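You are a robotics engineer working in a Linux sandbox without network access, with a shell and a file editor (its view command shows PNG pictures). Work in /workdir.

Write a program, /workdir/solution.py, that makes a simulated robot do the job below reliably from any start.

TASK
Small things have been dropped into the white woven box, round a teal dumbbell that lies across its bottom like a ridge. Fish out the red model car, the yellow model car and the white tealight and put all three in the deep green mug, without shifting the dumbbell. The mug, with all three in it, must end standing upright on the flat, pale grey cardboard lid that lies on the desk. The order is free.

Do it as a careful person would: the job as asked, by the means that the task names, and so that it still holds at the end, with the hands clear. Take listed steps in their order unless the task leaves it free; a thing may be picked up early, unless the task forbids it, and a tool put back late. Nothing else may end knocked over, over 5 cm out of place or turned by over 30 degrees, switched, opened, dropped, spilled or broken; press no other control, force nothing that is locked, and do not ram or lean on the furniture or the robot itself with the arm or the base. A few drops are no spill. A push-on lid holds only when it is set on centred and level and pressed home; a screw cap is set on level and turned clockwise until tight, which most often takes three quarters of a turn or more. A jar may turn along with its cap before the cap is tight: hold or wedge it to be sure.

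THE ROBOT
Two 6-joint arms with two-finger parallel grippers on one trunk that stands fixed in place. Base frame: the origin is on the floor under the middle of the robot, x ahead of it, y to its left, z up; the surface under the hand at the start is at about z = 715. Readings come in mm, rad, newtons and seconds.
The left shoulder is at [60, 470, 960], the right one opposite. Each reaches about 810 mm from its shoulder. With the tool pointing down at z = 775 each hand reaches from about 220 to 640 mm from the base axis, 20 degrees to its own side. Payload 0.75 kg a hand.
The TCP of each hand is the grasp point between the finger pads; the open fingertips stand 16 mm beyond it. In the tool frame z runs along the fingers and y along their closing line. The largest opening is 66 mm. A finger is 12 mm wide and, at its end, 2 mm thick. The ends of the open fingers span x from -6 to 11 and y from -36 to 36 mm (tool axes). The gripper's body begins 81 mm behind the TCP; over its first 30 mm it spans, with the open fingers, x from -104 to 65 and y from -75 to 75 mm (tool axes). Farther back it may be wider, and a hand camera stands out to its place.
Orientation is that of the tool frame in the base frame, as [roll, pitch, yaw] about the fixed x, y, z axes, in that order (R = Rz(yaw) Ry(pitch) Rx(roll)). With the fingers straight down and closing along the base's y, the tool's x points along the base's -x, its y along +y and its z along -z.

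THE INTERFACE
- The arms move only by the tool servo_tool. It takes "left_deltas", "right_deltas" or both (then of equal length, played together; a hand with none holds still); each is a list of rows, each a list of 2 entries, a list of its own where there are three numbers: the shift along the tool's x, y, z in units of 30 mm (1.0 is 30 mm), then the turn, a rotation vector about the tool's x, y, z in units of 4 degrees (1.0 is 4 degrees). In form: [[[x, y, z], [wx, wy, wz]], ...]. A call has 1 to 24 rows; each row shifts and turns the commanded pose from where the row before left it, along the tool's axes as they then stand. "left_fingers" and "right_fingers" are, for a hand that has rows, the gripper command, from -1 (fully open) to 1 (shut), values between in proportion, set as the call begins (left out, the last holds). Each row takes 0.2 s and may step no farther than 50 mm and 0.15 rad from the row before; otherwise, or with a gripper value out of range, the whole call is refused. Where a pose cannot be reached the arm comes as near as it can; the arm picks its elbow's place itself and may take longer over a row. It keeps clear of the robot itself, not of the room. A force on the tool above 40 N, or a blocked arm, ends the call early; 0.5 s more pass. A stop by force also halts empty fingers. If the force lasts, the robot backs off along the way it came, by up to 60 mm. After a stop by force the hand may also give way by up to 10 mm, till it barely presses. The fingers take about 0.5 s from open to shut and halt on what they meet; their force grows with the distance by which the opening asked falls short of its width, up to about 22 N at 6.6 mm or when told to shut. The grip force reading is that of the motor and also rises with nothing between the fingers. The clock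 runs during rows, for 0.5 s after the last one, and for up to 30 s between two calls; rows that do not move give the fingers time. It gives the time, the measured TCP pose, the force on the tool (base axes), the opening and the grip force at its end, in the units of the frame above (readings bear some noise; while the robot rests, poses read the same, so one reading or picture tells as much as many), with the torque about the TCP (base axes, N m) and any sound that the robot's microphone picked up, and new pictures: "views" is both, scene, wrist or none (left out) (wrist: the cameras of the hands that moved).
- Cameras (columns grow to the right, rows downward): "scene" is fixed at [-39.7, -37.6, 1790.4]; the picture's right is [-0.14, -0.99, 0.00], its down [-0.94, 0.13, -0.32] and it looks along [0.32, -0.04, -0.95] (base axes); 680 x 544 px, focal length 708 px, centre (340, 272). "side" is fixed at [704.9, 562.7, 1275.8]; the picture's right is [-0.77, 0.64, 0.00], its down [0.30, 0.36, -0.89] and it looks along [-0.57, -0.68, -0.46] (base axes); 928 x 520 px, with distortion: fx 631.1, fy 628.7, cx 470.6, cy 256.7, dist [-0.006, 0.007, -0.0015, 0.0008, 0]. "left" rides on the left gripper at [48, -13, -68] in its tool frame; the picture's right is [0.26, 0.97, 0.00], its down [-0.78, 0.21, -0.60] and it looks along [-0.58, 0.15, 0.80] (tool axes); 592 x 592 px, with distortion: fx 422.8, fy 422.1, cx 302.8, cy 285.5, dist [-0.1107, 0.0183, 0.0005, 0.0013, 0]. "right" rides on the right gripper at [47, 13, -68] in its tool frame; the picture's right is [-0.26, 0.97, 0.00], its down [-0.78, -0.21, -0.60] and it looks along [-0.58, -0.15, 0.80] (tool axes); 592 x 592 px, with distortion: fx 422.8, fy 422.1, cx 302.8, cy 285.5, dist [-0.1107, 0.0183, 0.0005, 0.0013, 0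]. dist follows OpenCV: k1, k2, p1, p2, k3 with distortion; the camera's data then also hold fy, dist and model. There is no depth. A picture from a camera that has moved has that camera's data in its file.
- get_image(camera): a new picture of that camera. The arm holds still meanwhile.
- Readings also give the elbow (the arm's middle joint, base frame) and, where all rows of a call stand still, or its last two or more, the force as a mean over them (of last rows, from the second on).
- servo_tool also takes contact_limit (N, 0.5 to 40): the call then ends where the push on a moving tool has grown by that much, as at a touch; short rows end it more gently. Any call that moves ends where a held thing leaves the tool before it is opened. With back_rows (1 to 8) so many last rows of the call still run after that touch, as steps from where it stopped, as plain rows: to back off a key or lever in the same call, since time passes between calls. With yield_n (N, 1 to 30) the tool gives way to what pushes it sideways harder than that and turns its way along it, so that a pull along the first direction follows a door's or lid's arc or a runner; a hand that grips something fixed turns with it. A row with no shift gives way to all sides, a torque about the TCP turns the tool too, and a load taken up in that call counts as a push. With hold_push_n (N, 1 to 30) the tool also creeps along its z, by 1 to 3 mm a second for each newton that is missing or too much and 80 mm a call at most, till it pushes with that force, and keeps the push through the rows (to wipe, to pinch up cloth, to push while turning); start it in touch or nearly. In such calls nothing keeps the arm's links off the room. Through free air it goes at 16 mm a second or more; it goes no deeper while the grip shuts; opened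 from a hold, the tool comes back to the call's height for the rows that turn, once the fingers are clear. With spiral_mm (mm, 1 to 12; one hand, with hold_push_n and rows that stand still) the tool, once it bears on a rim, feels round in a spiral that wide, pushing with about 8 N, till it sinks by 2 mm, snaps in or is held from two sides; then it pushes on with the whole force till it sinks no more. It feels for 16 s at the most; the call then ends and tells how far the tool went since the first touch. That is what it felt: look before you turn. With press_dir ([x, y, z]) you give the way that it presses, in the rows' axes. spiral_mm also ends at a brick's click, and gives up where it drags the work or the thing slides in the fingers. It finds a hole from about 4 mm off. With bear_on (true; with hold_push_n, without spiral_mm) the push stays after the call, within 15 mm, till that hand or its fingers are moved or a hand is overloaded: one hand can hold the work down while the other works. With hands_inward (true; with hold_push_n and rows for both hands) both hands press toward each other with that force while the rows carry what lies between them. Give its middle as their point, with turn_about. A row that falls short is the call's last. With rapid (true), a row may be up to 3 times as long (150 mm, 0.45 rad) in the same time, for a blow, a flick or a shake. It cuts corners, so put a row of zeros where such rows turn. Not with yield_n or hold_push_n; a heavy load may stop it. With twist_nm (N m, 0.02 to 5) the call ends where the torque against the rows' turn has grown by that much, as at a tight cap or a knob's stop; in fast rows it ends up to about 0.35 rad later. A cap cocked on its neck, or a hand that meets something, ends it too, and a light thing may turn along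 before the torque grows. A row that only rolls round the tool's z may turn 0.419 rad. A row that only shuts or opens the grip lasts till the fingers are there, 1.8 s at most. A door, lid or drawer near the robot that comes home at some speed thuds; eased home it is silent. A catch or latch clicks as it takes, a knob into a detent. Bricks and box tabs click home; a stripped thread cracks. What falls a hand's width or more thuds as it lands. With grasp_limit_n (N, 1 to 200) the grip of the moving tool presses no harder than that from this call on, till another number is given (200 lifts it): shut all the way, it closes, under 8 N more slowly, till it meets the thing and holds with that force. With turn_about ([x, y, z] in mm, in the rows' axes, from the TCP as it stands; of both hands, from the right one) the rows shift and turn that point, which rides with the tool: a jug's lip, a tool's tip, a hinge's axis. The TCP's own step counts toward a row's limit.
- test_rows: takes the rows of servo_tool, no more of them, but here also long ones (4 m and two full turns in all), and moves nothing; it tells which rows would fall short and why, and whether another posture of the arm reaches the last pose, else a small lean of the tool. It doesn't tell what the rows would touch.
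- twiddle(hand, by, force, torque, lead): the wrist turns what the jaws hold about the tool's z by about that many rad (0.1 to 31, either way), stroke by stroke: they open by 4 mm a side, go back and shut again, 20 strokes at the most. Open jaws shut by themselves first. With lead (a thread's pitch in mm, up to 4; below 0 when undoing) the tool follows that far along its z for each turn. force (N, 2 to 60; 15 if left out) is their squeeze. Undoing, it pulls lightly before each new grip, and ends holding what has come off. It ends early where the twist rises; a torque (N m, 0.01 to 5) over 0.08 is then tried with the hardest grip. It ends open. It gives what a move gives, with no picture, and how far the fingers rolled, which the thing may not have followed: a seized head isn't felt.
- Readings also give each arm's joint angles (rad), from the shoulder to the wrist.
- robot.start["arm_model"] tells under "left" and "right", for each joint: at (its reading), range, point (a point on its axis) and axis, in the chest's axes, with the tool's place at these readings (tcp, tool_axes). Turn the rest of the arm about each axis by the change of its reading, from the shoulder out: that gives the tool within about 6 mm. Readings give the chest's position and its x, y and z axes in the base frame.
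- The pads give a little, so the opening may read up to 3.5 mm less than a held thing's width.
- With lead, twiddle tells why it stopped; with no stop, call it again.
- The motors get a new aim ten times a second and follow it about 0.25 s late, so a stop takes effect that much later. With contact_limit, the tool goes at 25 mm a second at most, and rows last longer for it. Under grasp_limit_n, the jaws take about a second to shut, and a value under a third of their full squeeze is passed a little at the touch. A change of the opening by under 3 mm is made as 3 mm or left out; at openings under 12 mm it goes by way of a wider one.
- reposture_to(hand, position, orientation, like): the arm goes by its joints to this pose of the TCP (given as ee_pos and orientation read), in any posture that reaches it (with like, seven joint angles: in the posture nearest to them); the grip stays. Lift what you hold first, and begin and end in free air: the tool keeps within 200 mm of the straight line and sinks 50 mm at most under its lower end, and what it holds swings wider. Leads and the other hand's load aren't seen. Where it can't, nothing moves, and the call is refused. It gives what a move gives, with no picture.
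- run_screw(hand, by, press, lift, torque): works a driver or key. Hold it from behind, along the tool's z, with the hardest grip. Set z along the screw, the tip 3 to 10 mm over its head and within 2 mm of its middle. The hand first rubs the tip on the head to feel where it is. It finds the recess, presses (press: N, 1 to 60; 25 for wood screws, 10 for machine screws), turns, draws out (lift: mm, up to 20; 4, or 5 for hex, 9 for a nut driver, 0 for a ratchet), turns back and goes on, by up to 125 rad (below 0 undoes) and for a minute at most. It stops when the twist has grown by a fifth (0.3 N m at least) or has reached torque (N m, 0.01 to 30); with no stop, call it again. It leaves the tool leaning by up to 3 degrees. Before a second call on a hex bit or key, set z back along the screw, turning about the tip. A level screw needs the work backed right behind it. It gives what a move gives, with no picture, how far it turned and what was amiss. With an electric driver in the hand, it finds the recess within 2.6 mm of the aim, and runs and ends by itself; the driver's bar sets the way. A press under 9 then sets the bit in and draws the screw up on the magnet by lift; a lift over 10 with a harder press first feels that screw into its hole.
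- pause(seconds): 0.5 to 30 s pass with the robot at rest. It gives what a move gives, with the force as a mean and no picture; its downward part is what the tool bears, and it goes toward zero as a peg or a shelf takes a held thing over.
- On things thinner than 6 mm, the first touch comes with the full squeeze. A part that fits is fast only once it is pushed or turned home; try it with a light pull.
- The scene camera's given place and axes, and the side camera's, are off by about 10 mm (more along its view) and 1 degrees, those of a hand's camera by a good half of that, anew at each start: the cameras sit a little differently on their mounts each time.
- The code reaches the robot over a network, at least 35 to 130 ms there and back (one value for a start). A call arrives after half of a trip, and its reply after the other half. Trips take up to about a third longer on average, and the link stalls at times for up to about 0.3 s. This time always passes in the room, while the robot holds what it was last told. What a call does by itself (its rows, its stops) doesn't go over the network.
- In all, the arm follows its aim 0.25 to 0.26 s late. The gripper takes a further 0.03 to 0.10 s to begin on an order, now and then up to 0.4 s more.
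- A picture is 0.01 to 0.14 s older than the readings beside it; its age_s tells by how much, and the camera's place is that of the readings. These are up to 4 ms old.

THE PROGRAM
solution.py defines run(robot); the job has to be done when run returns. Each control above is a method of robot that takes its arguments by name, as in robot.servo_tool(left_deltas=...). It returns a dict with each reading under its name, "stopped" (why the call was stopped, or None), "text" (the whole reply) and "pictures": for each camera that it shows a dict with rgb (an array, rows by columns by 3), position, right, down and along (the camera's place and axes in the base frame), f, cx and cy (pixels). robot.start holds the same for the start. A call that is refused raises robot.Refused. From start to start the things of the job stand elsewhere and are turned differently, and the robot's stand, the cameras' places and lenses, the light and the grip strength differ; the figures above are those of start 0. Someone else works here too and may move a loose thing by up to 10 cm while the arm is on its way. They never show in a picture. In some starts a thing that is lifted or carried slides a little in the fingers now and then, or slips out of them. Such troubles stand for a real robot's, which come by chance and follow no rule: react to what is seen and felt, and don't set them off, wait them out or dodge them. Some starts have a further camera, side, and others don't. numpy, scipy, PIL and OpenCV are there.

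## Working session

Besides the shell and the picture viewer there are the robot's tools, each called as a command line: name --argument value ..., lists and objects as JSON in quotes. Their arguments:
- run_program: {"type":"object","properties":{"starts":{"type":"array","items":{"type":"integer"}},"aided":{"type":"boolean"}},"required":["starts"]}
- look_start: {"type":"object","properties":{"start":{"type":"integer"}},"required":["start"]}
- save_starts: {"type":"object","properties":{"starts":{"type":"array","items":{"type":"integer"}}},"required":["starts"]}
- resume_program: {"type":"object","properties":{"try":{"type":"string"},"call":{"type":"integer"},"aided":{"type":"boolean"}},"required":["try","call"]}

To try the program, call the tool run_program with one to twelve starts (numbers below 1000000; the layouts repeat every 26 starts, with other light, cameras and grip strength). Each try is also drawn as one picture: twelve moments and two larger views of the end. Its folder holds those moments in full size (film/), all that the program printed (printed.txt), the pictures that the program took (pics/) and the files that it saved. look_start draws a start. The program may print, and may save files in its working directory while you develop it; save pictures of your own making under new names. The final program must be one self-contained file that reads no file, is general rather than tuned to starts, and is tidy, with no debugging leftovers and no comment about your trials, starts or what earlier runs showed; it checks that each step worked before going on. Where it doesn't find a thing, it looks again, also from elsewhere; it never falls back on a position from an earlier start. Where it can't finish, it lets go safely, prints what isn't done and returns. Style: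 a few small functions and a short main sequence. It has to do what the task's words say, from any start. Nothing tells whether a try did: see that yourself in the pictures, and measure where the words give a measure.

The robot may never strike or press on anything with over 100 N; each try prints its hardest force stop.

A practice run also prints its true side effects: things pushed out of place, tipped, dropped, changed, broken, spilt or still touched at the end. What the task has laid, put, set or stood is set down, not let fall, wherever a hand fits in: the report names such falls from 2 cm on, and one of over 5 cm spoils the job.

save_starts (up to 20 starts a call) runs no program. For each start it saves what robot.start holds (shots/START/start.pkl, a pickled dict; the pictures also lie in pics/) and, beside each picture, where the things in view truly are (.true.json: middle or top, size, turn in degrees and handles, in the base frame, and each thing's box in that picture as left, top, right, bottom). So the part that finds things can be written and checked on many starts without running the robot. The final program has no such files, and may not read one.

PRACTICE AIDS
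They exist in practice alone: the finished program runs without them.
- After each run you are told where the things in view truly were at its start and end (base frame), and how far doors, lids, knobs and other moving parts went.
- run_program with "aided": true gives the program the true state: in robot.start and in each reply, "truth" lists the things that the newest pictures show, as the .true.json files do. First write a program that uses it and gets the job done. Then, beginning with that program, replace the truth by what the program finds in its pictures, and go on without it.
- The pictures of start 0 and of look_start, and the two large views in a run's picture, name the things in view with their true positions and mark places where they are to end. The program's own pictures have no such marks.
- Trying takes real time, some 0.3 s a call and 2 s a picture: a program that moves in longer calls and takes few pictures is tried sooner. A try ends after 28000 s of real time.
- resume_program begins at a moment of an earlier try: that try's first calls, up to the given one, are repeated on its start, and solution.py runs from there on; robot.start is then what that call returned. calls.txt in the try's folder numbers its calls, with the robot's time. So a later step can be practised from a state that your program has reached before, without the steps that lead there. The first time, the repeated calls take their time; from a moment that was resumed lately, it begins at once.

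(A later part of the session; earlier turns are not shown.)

View /workdir/tmp/oa.png

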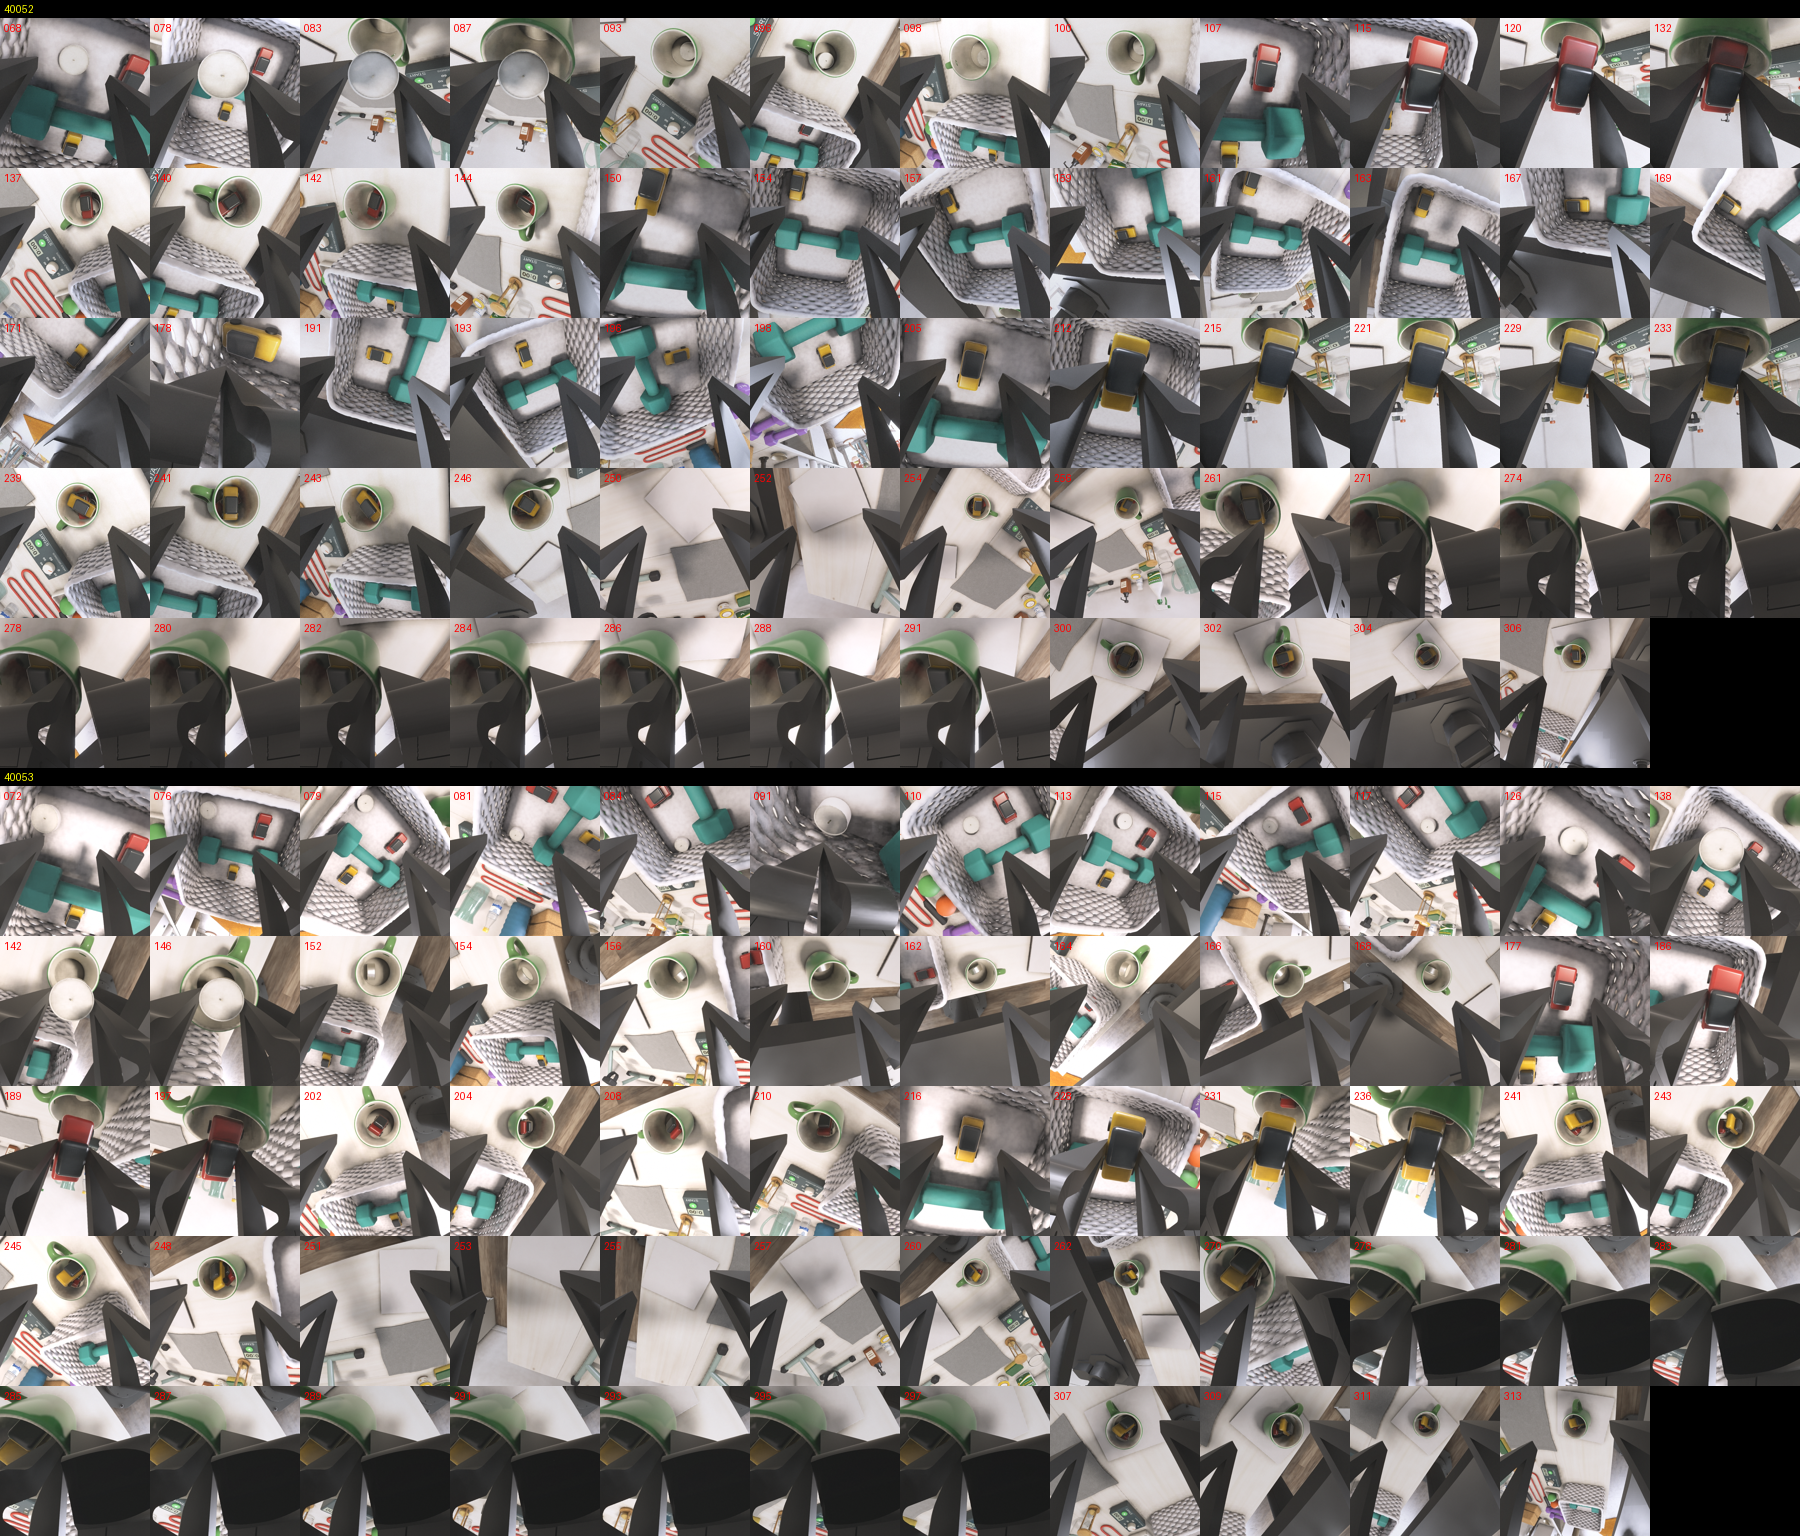

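View /workdir/tmp/ob.png

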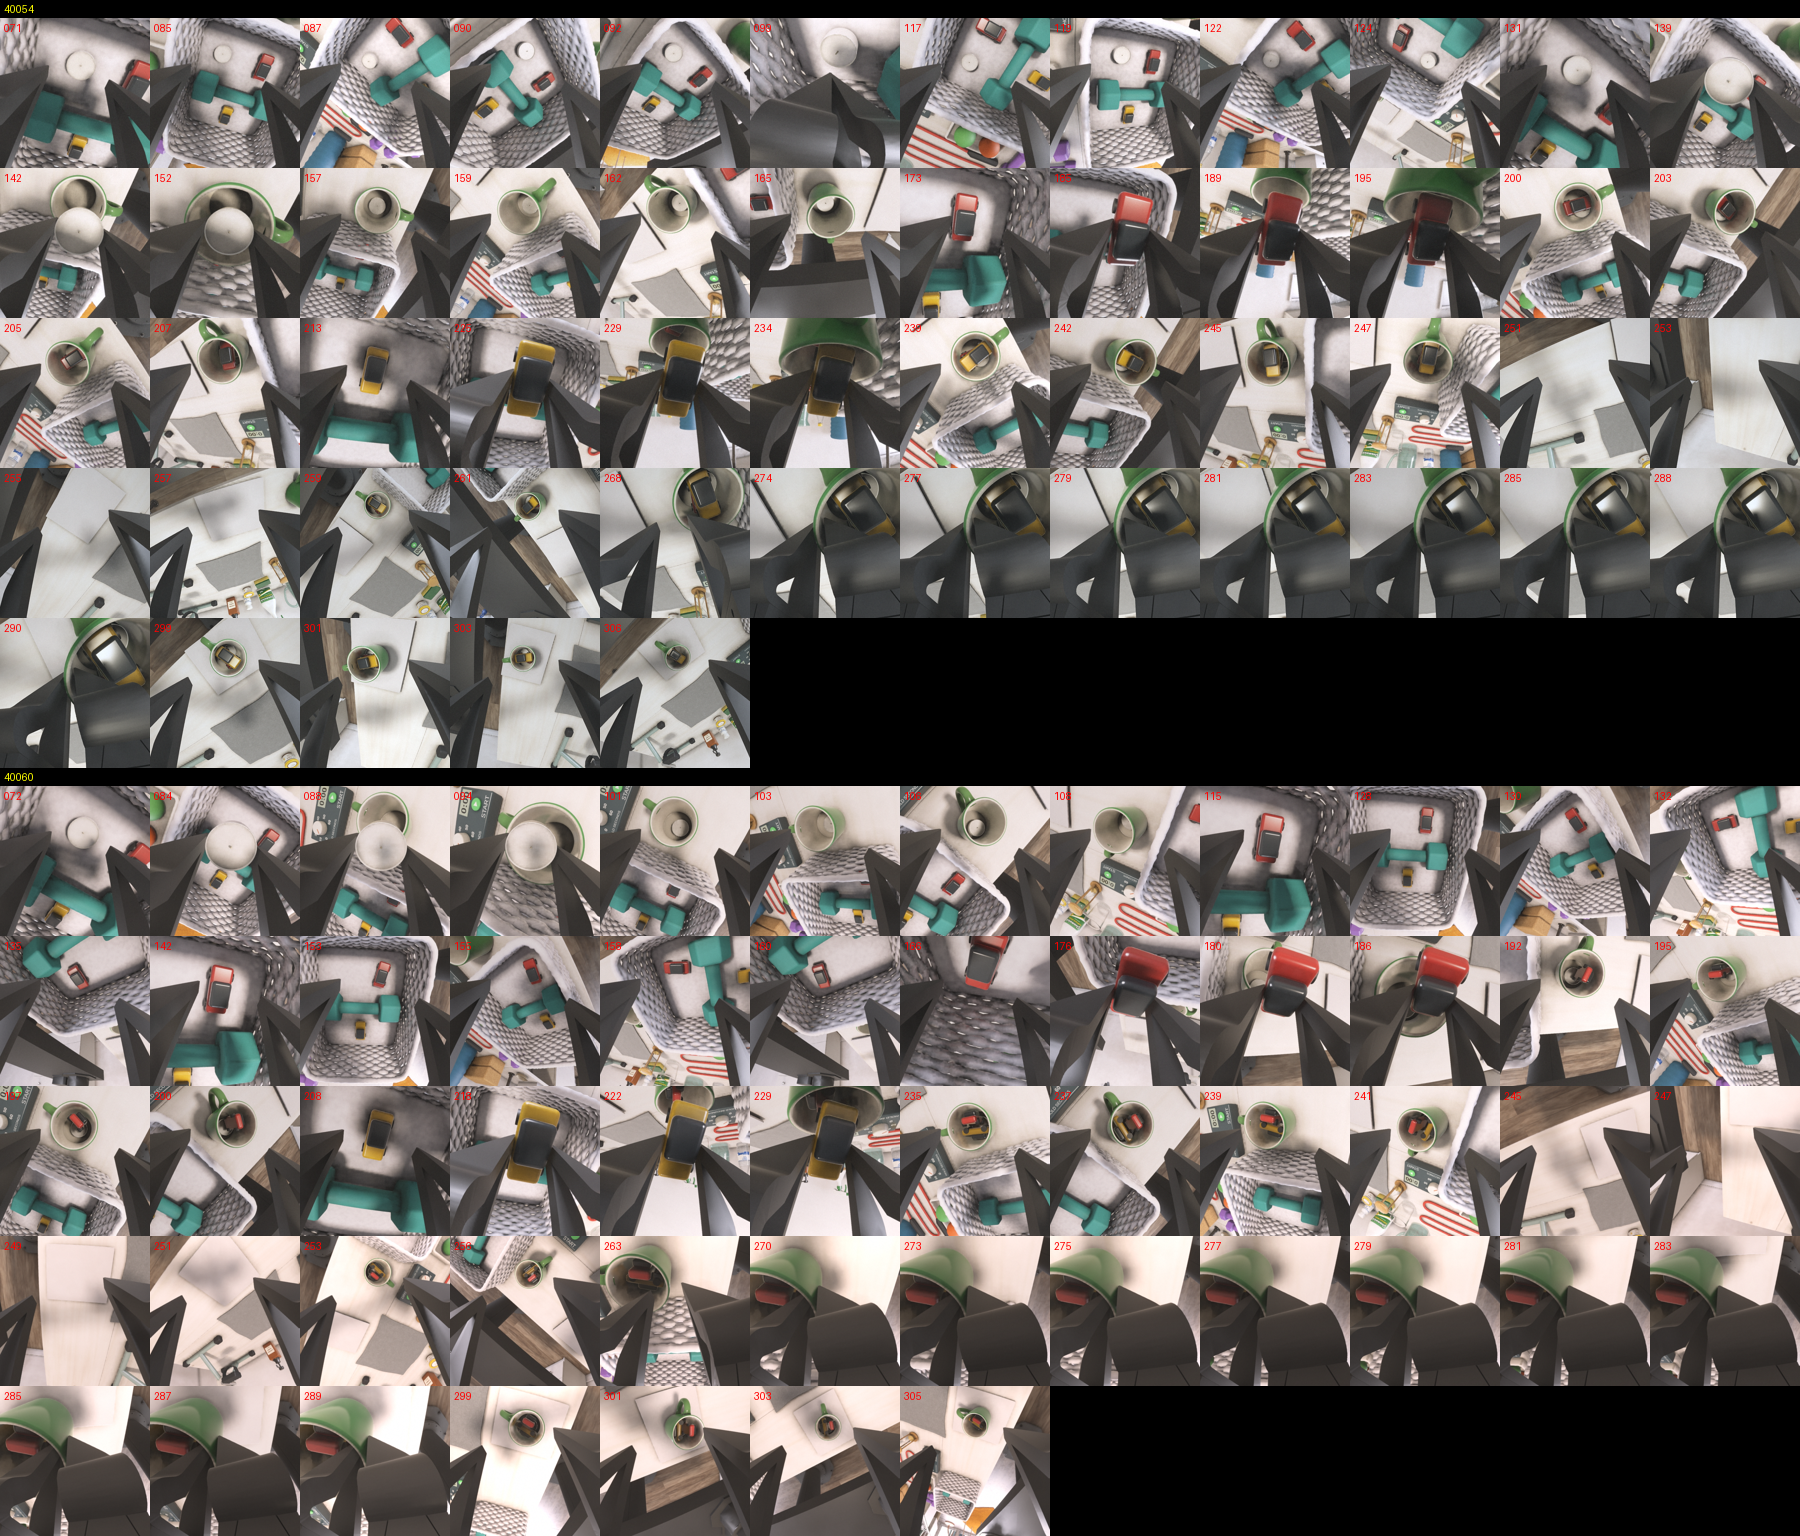

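View /workdir/tmp/oc.png

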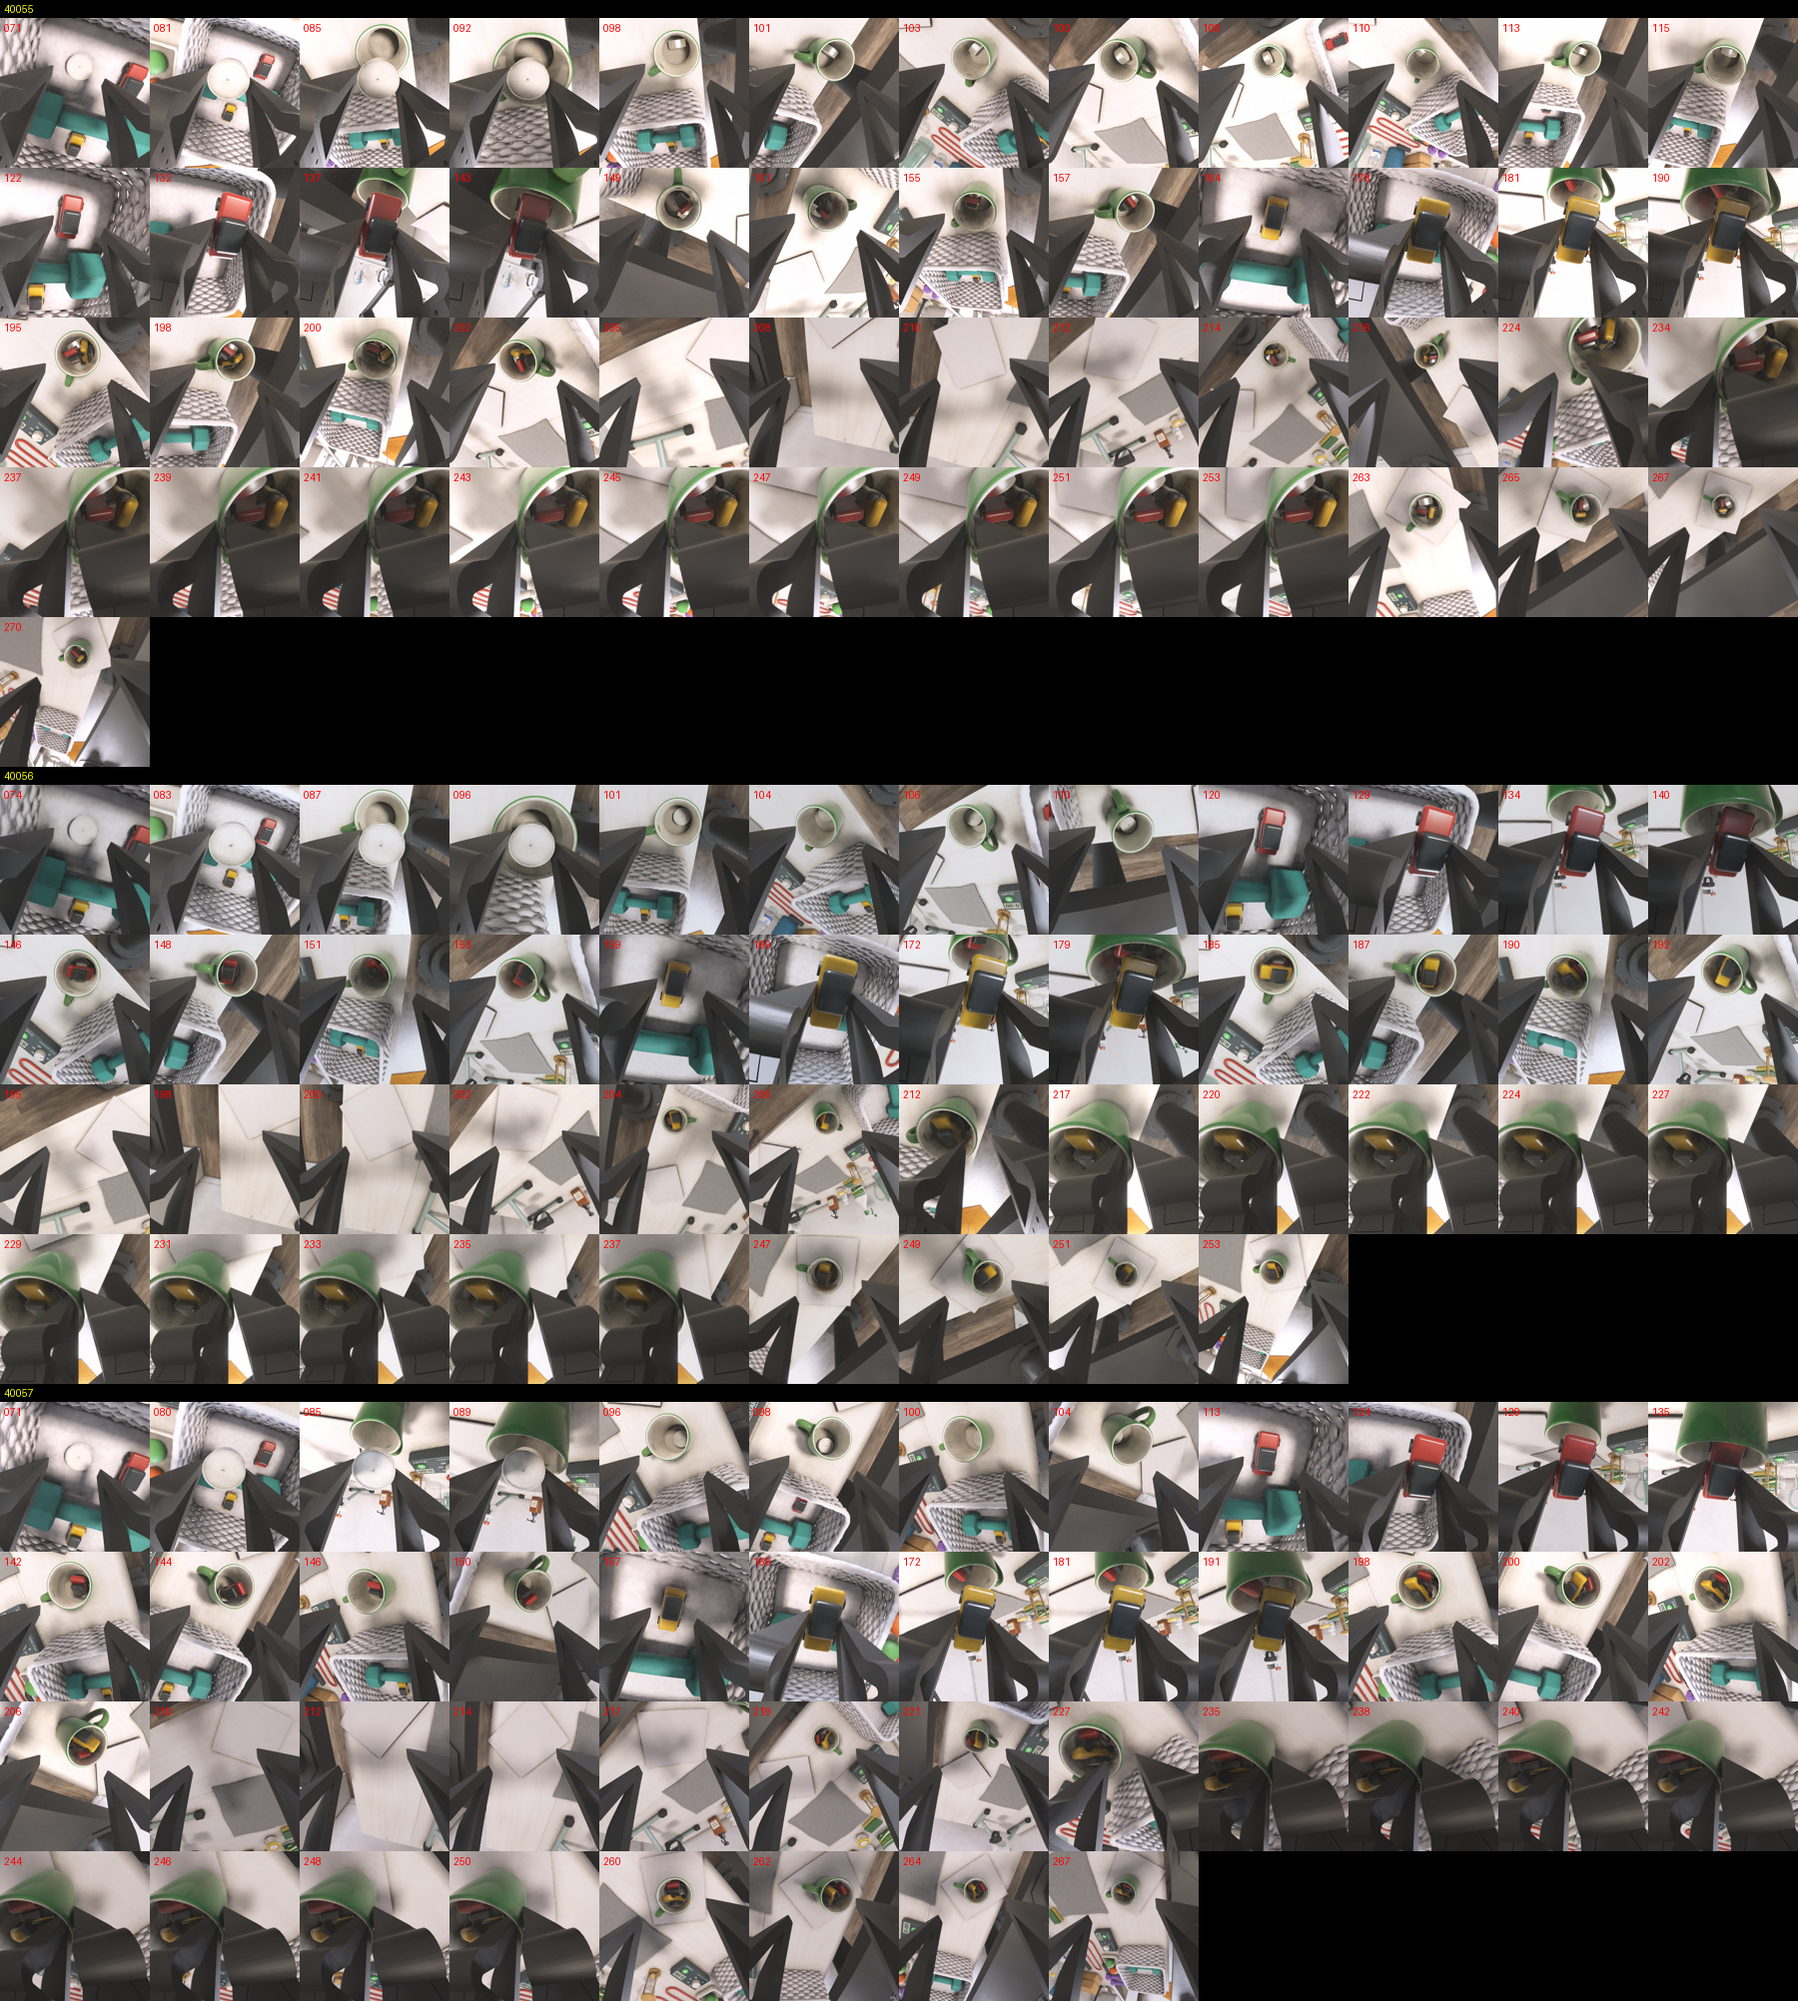

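View /workdir/tmp/od.png

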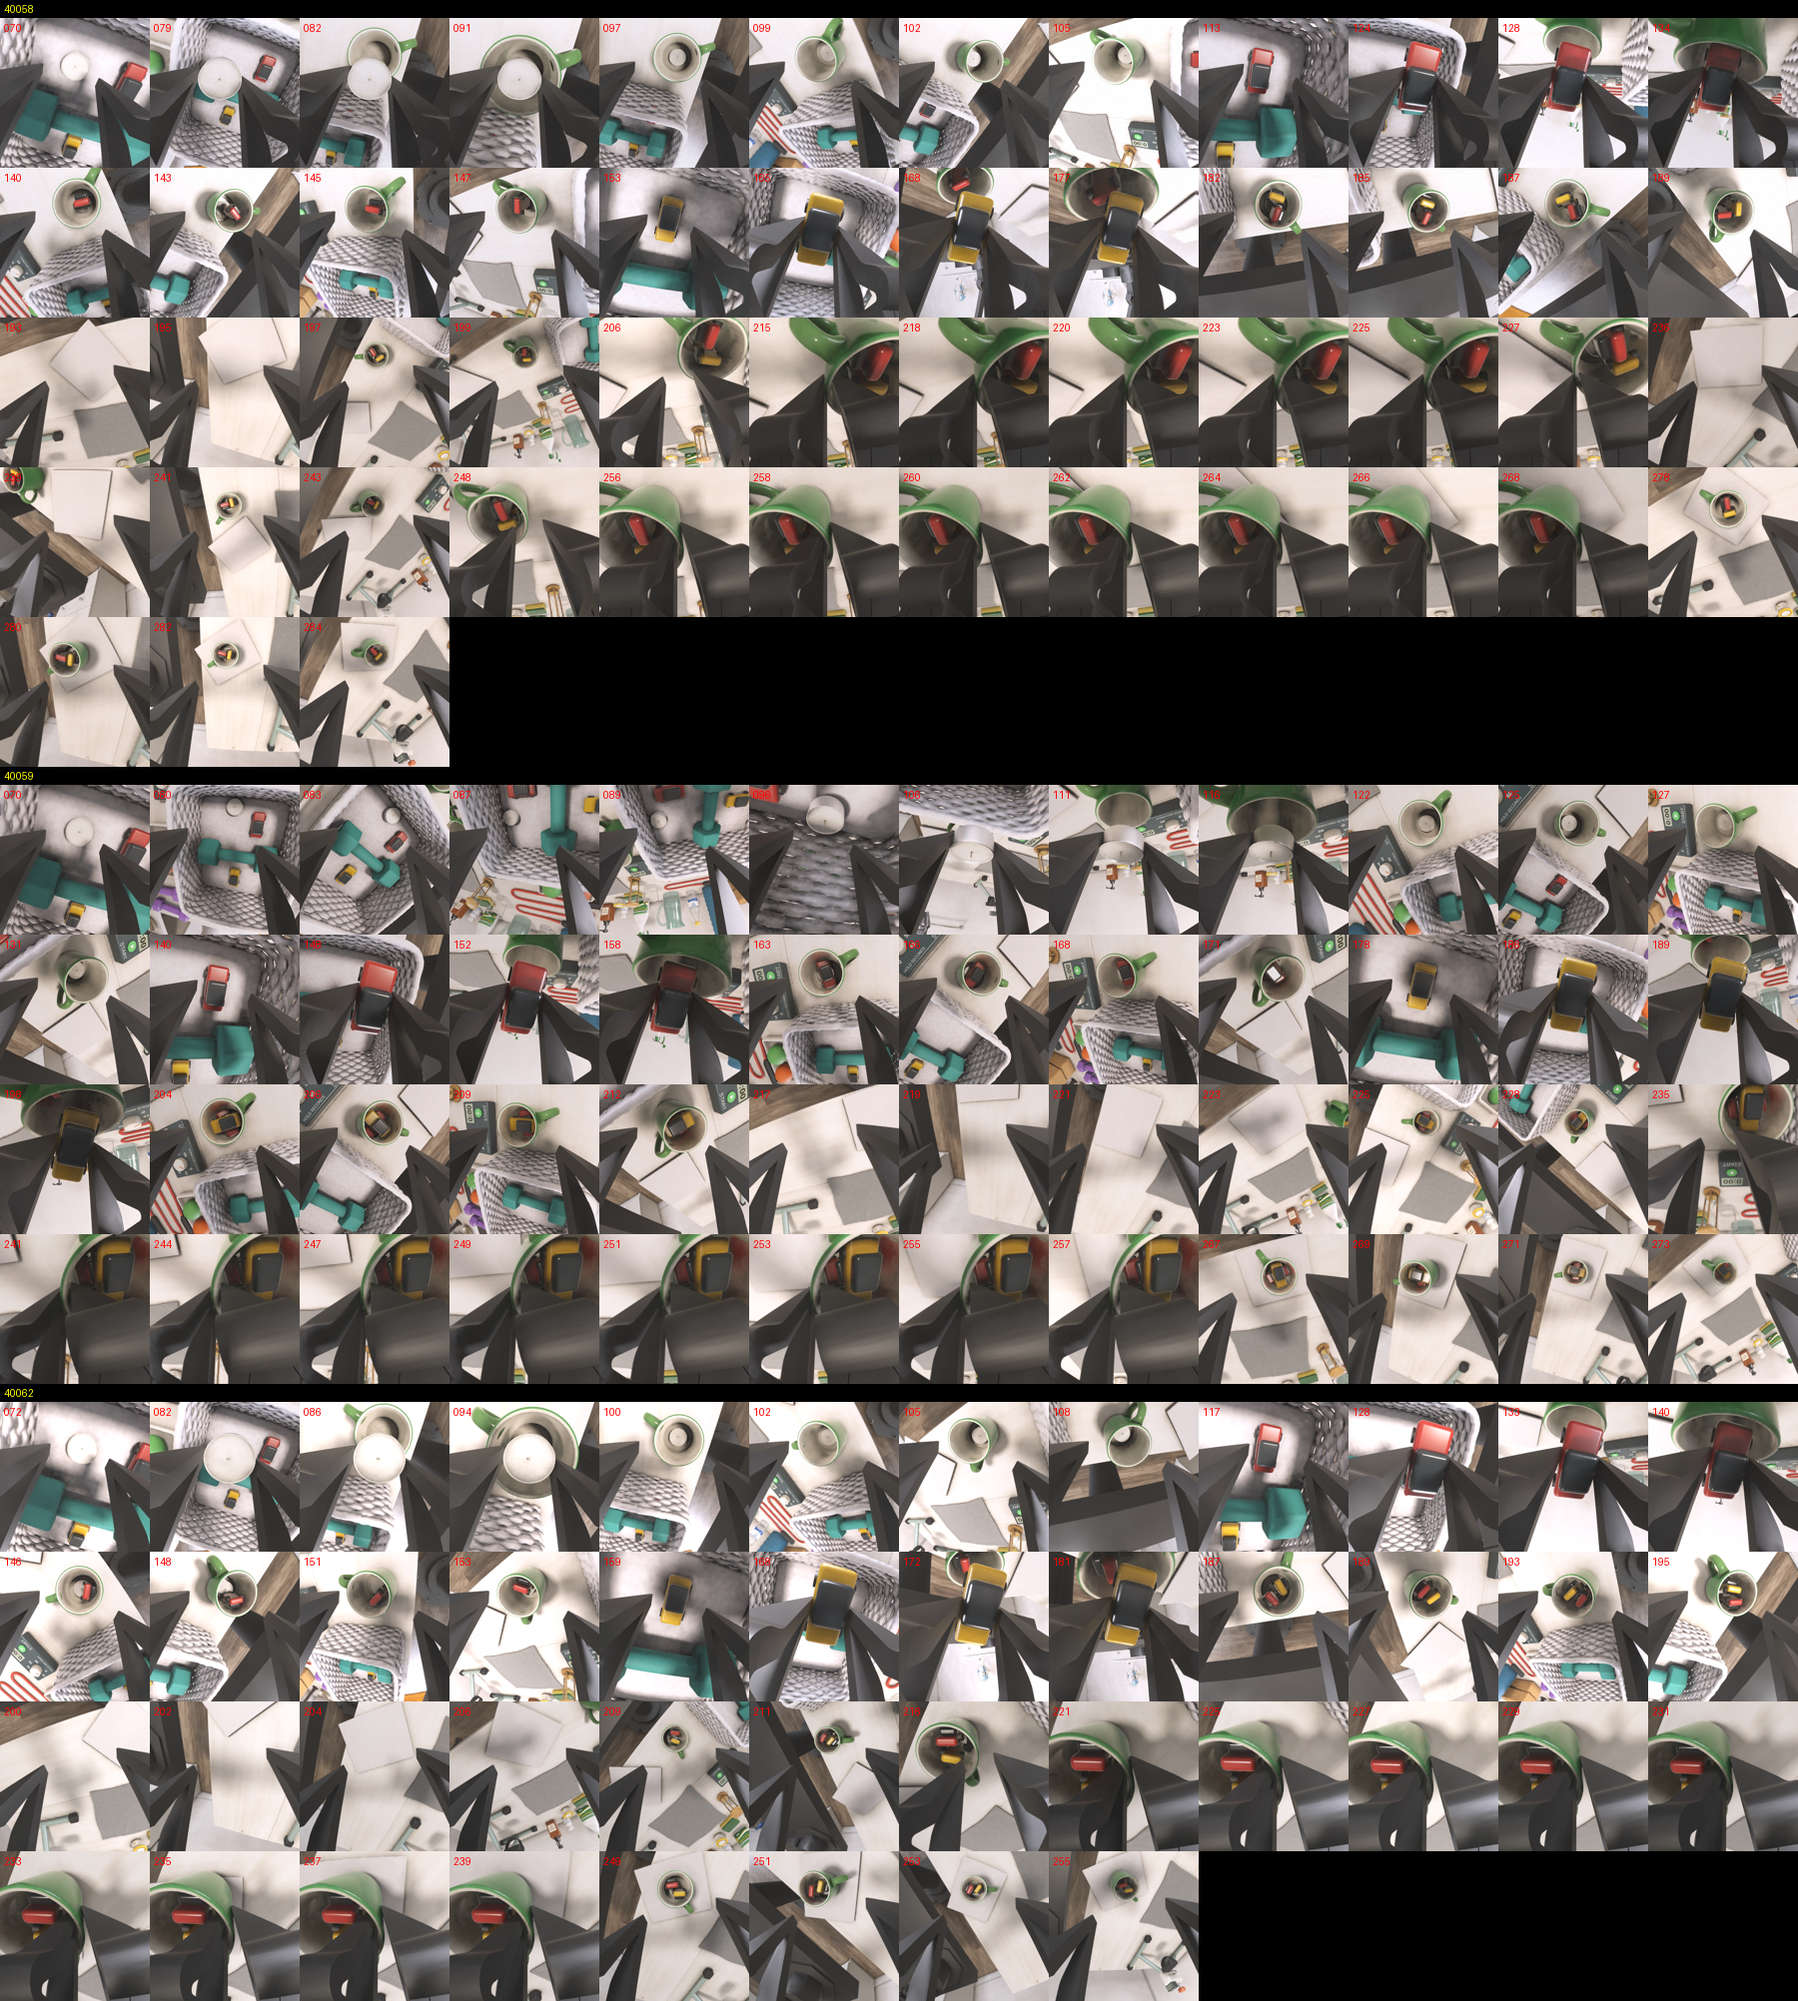

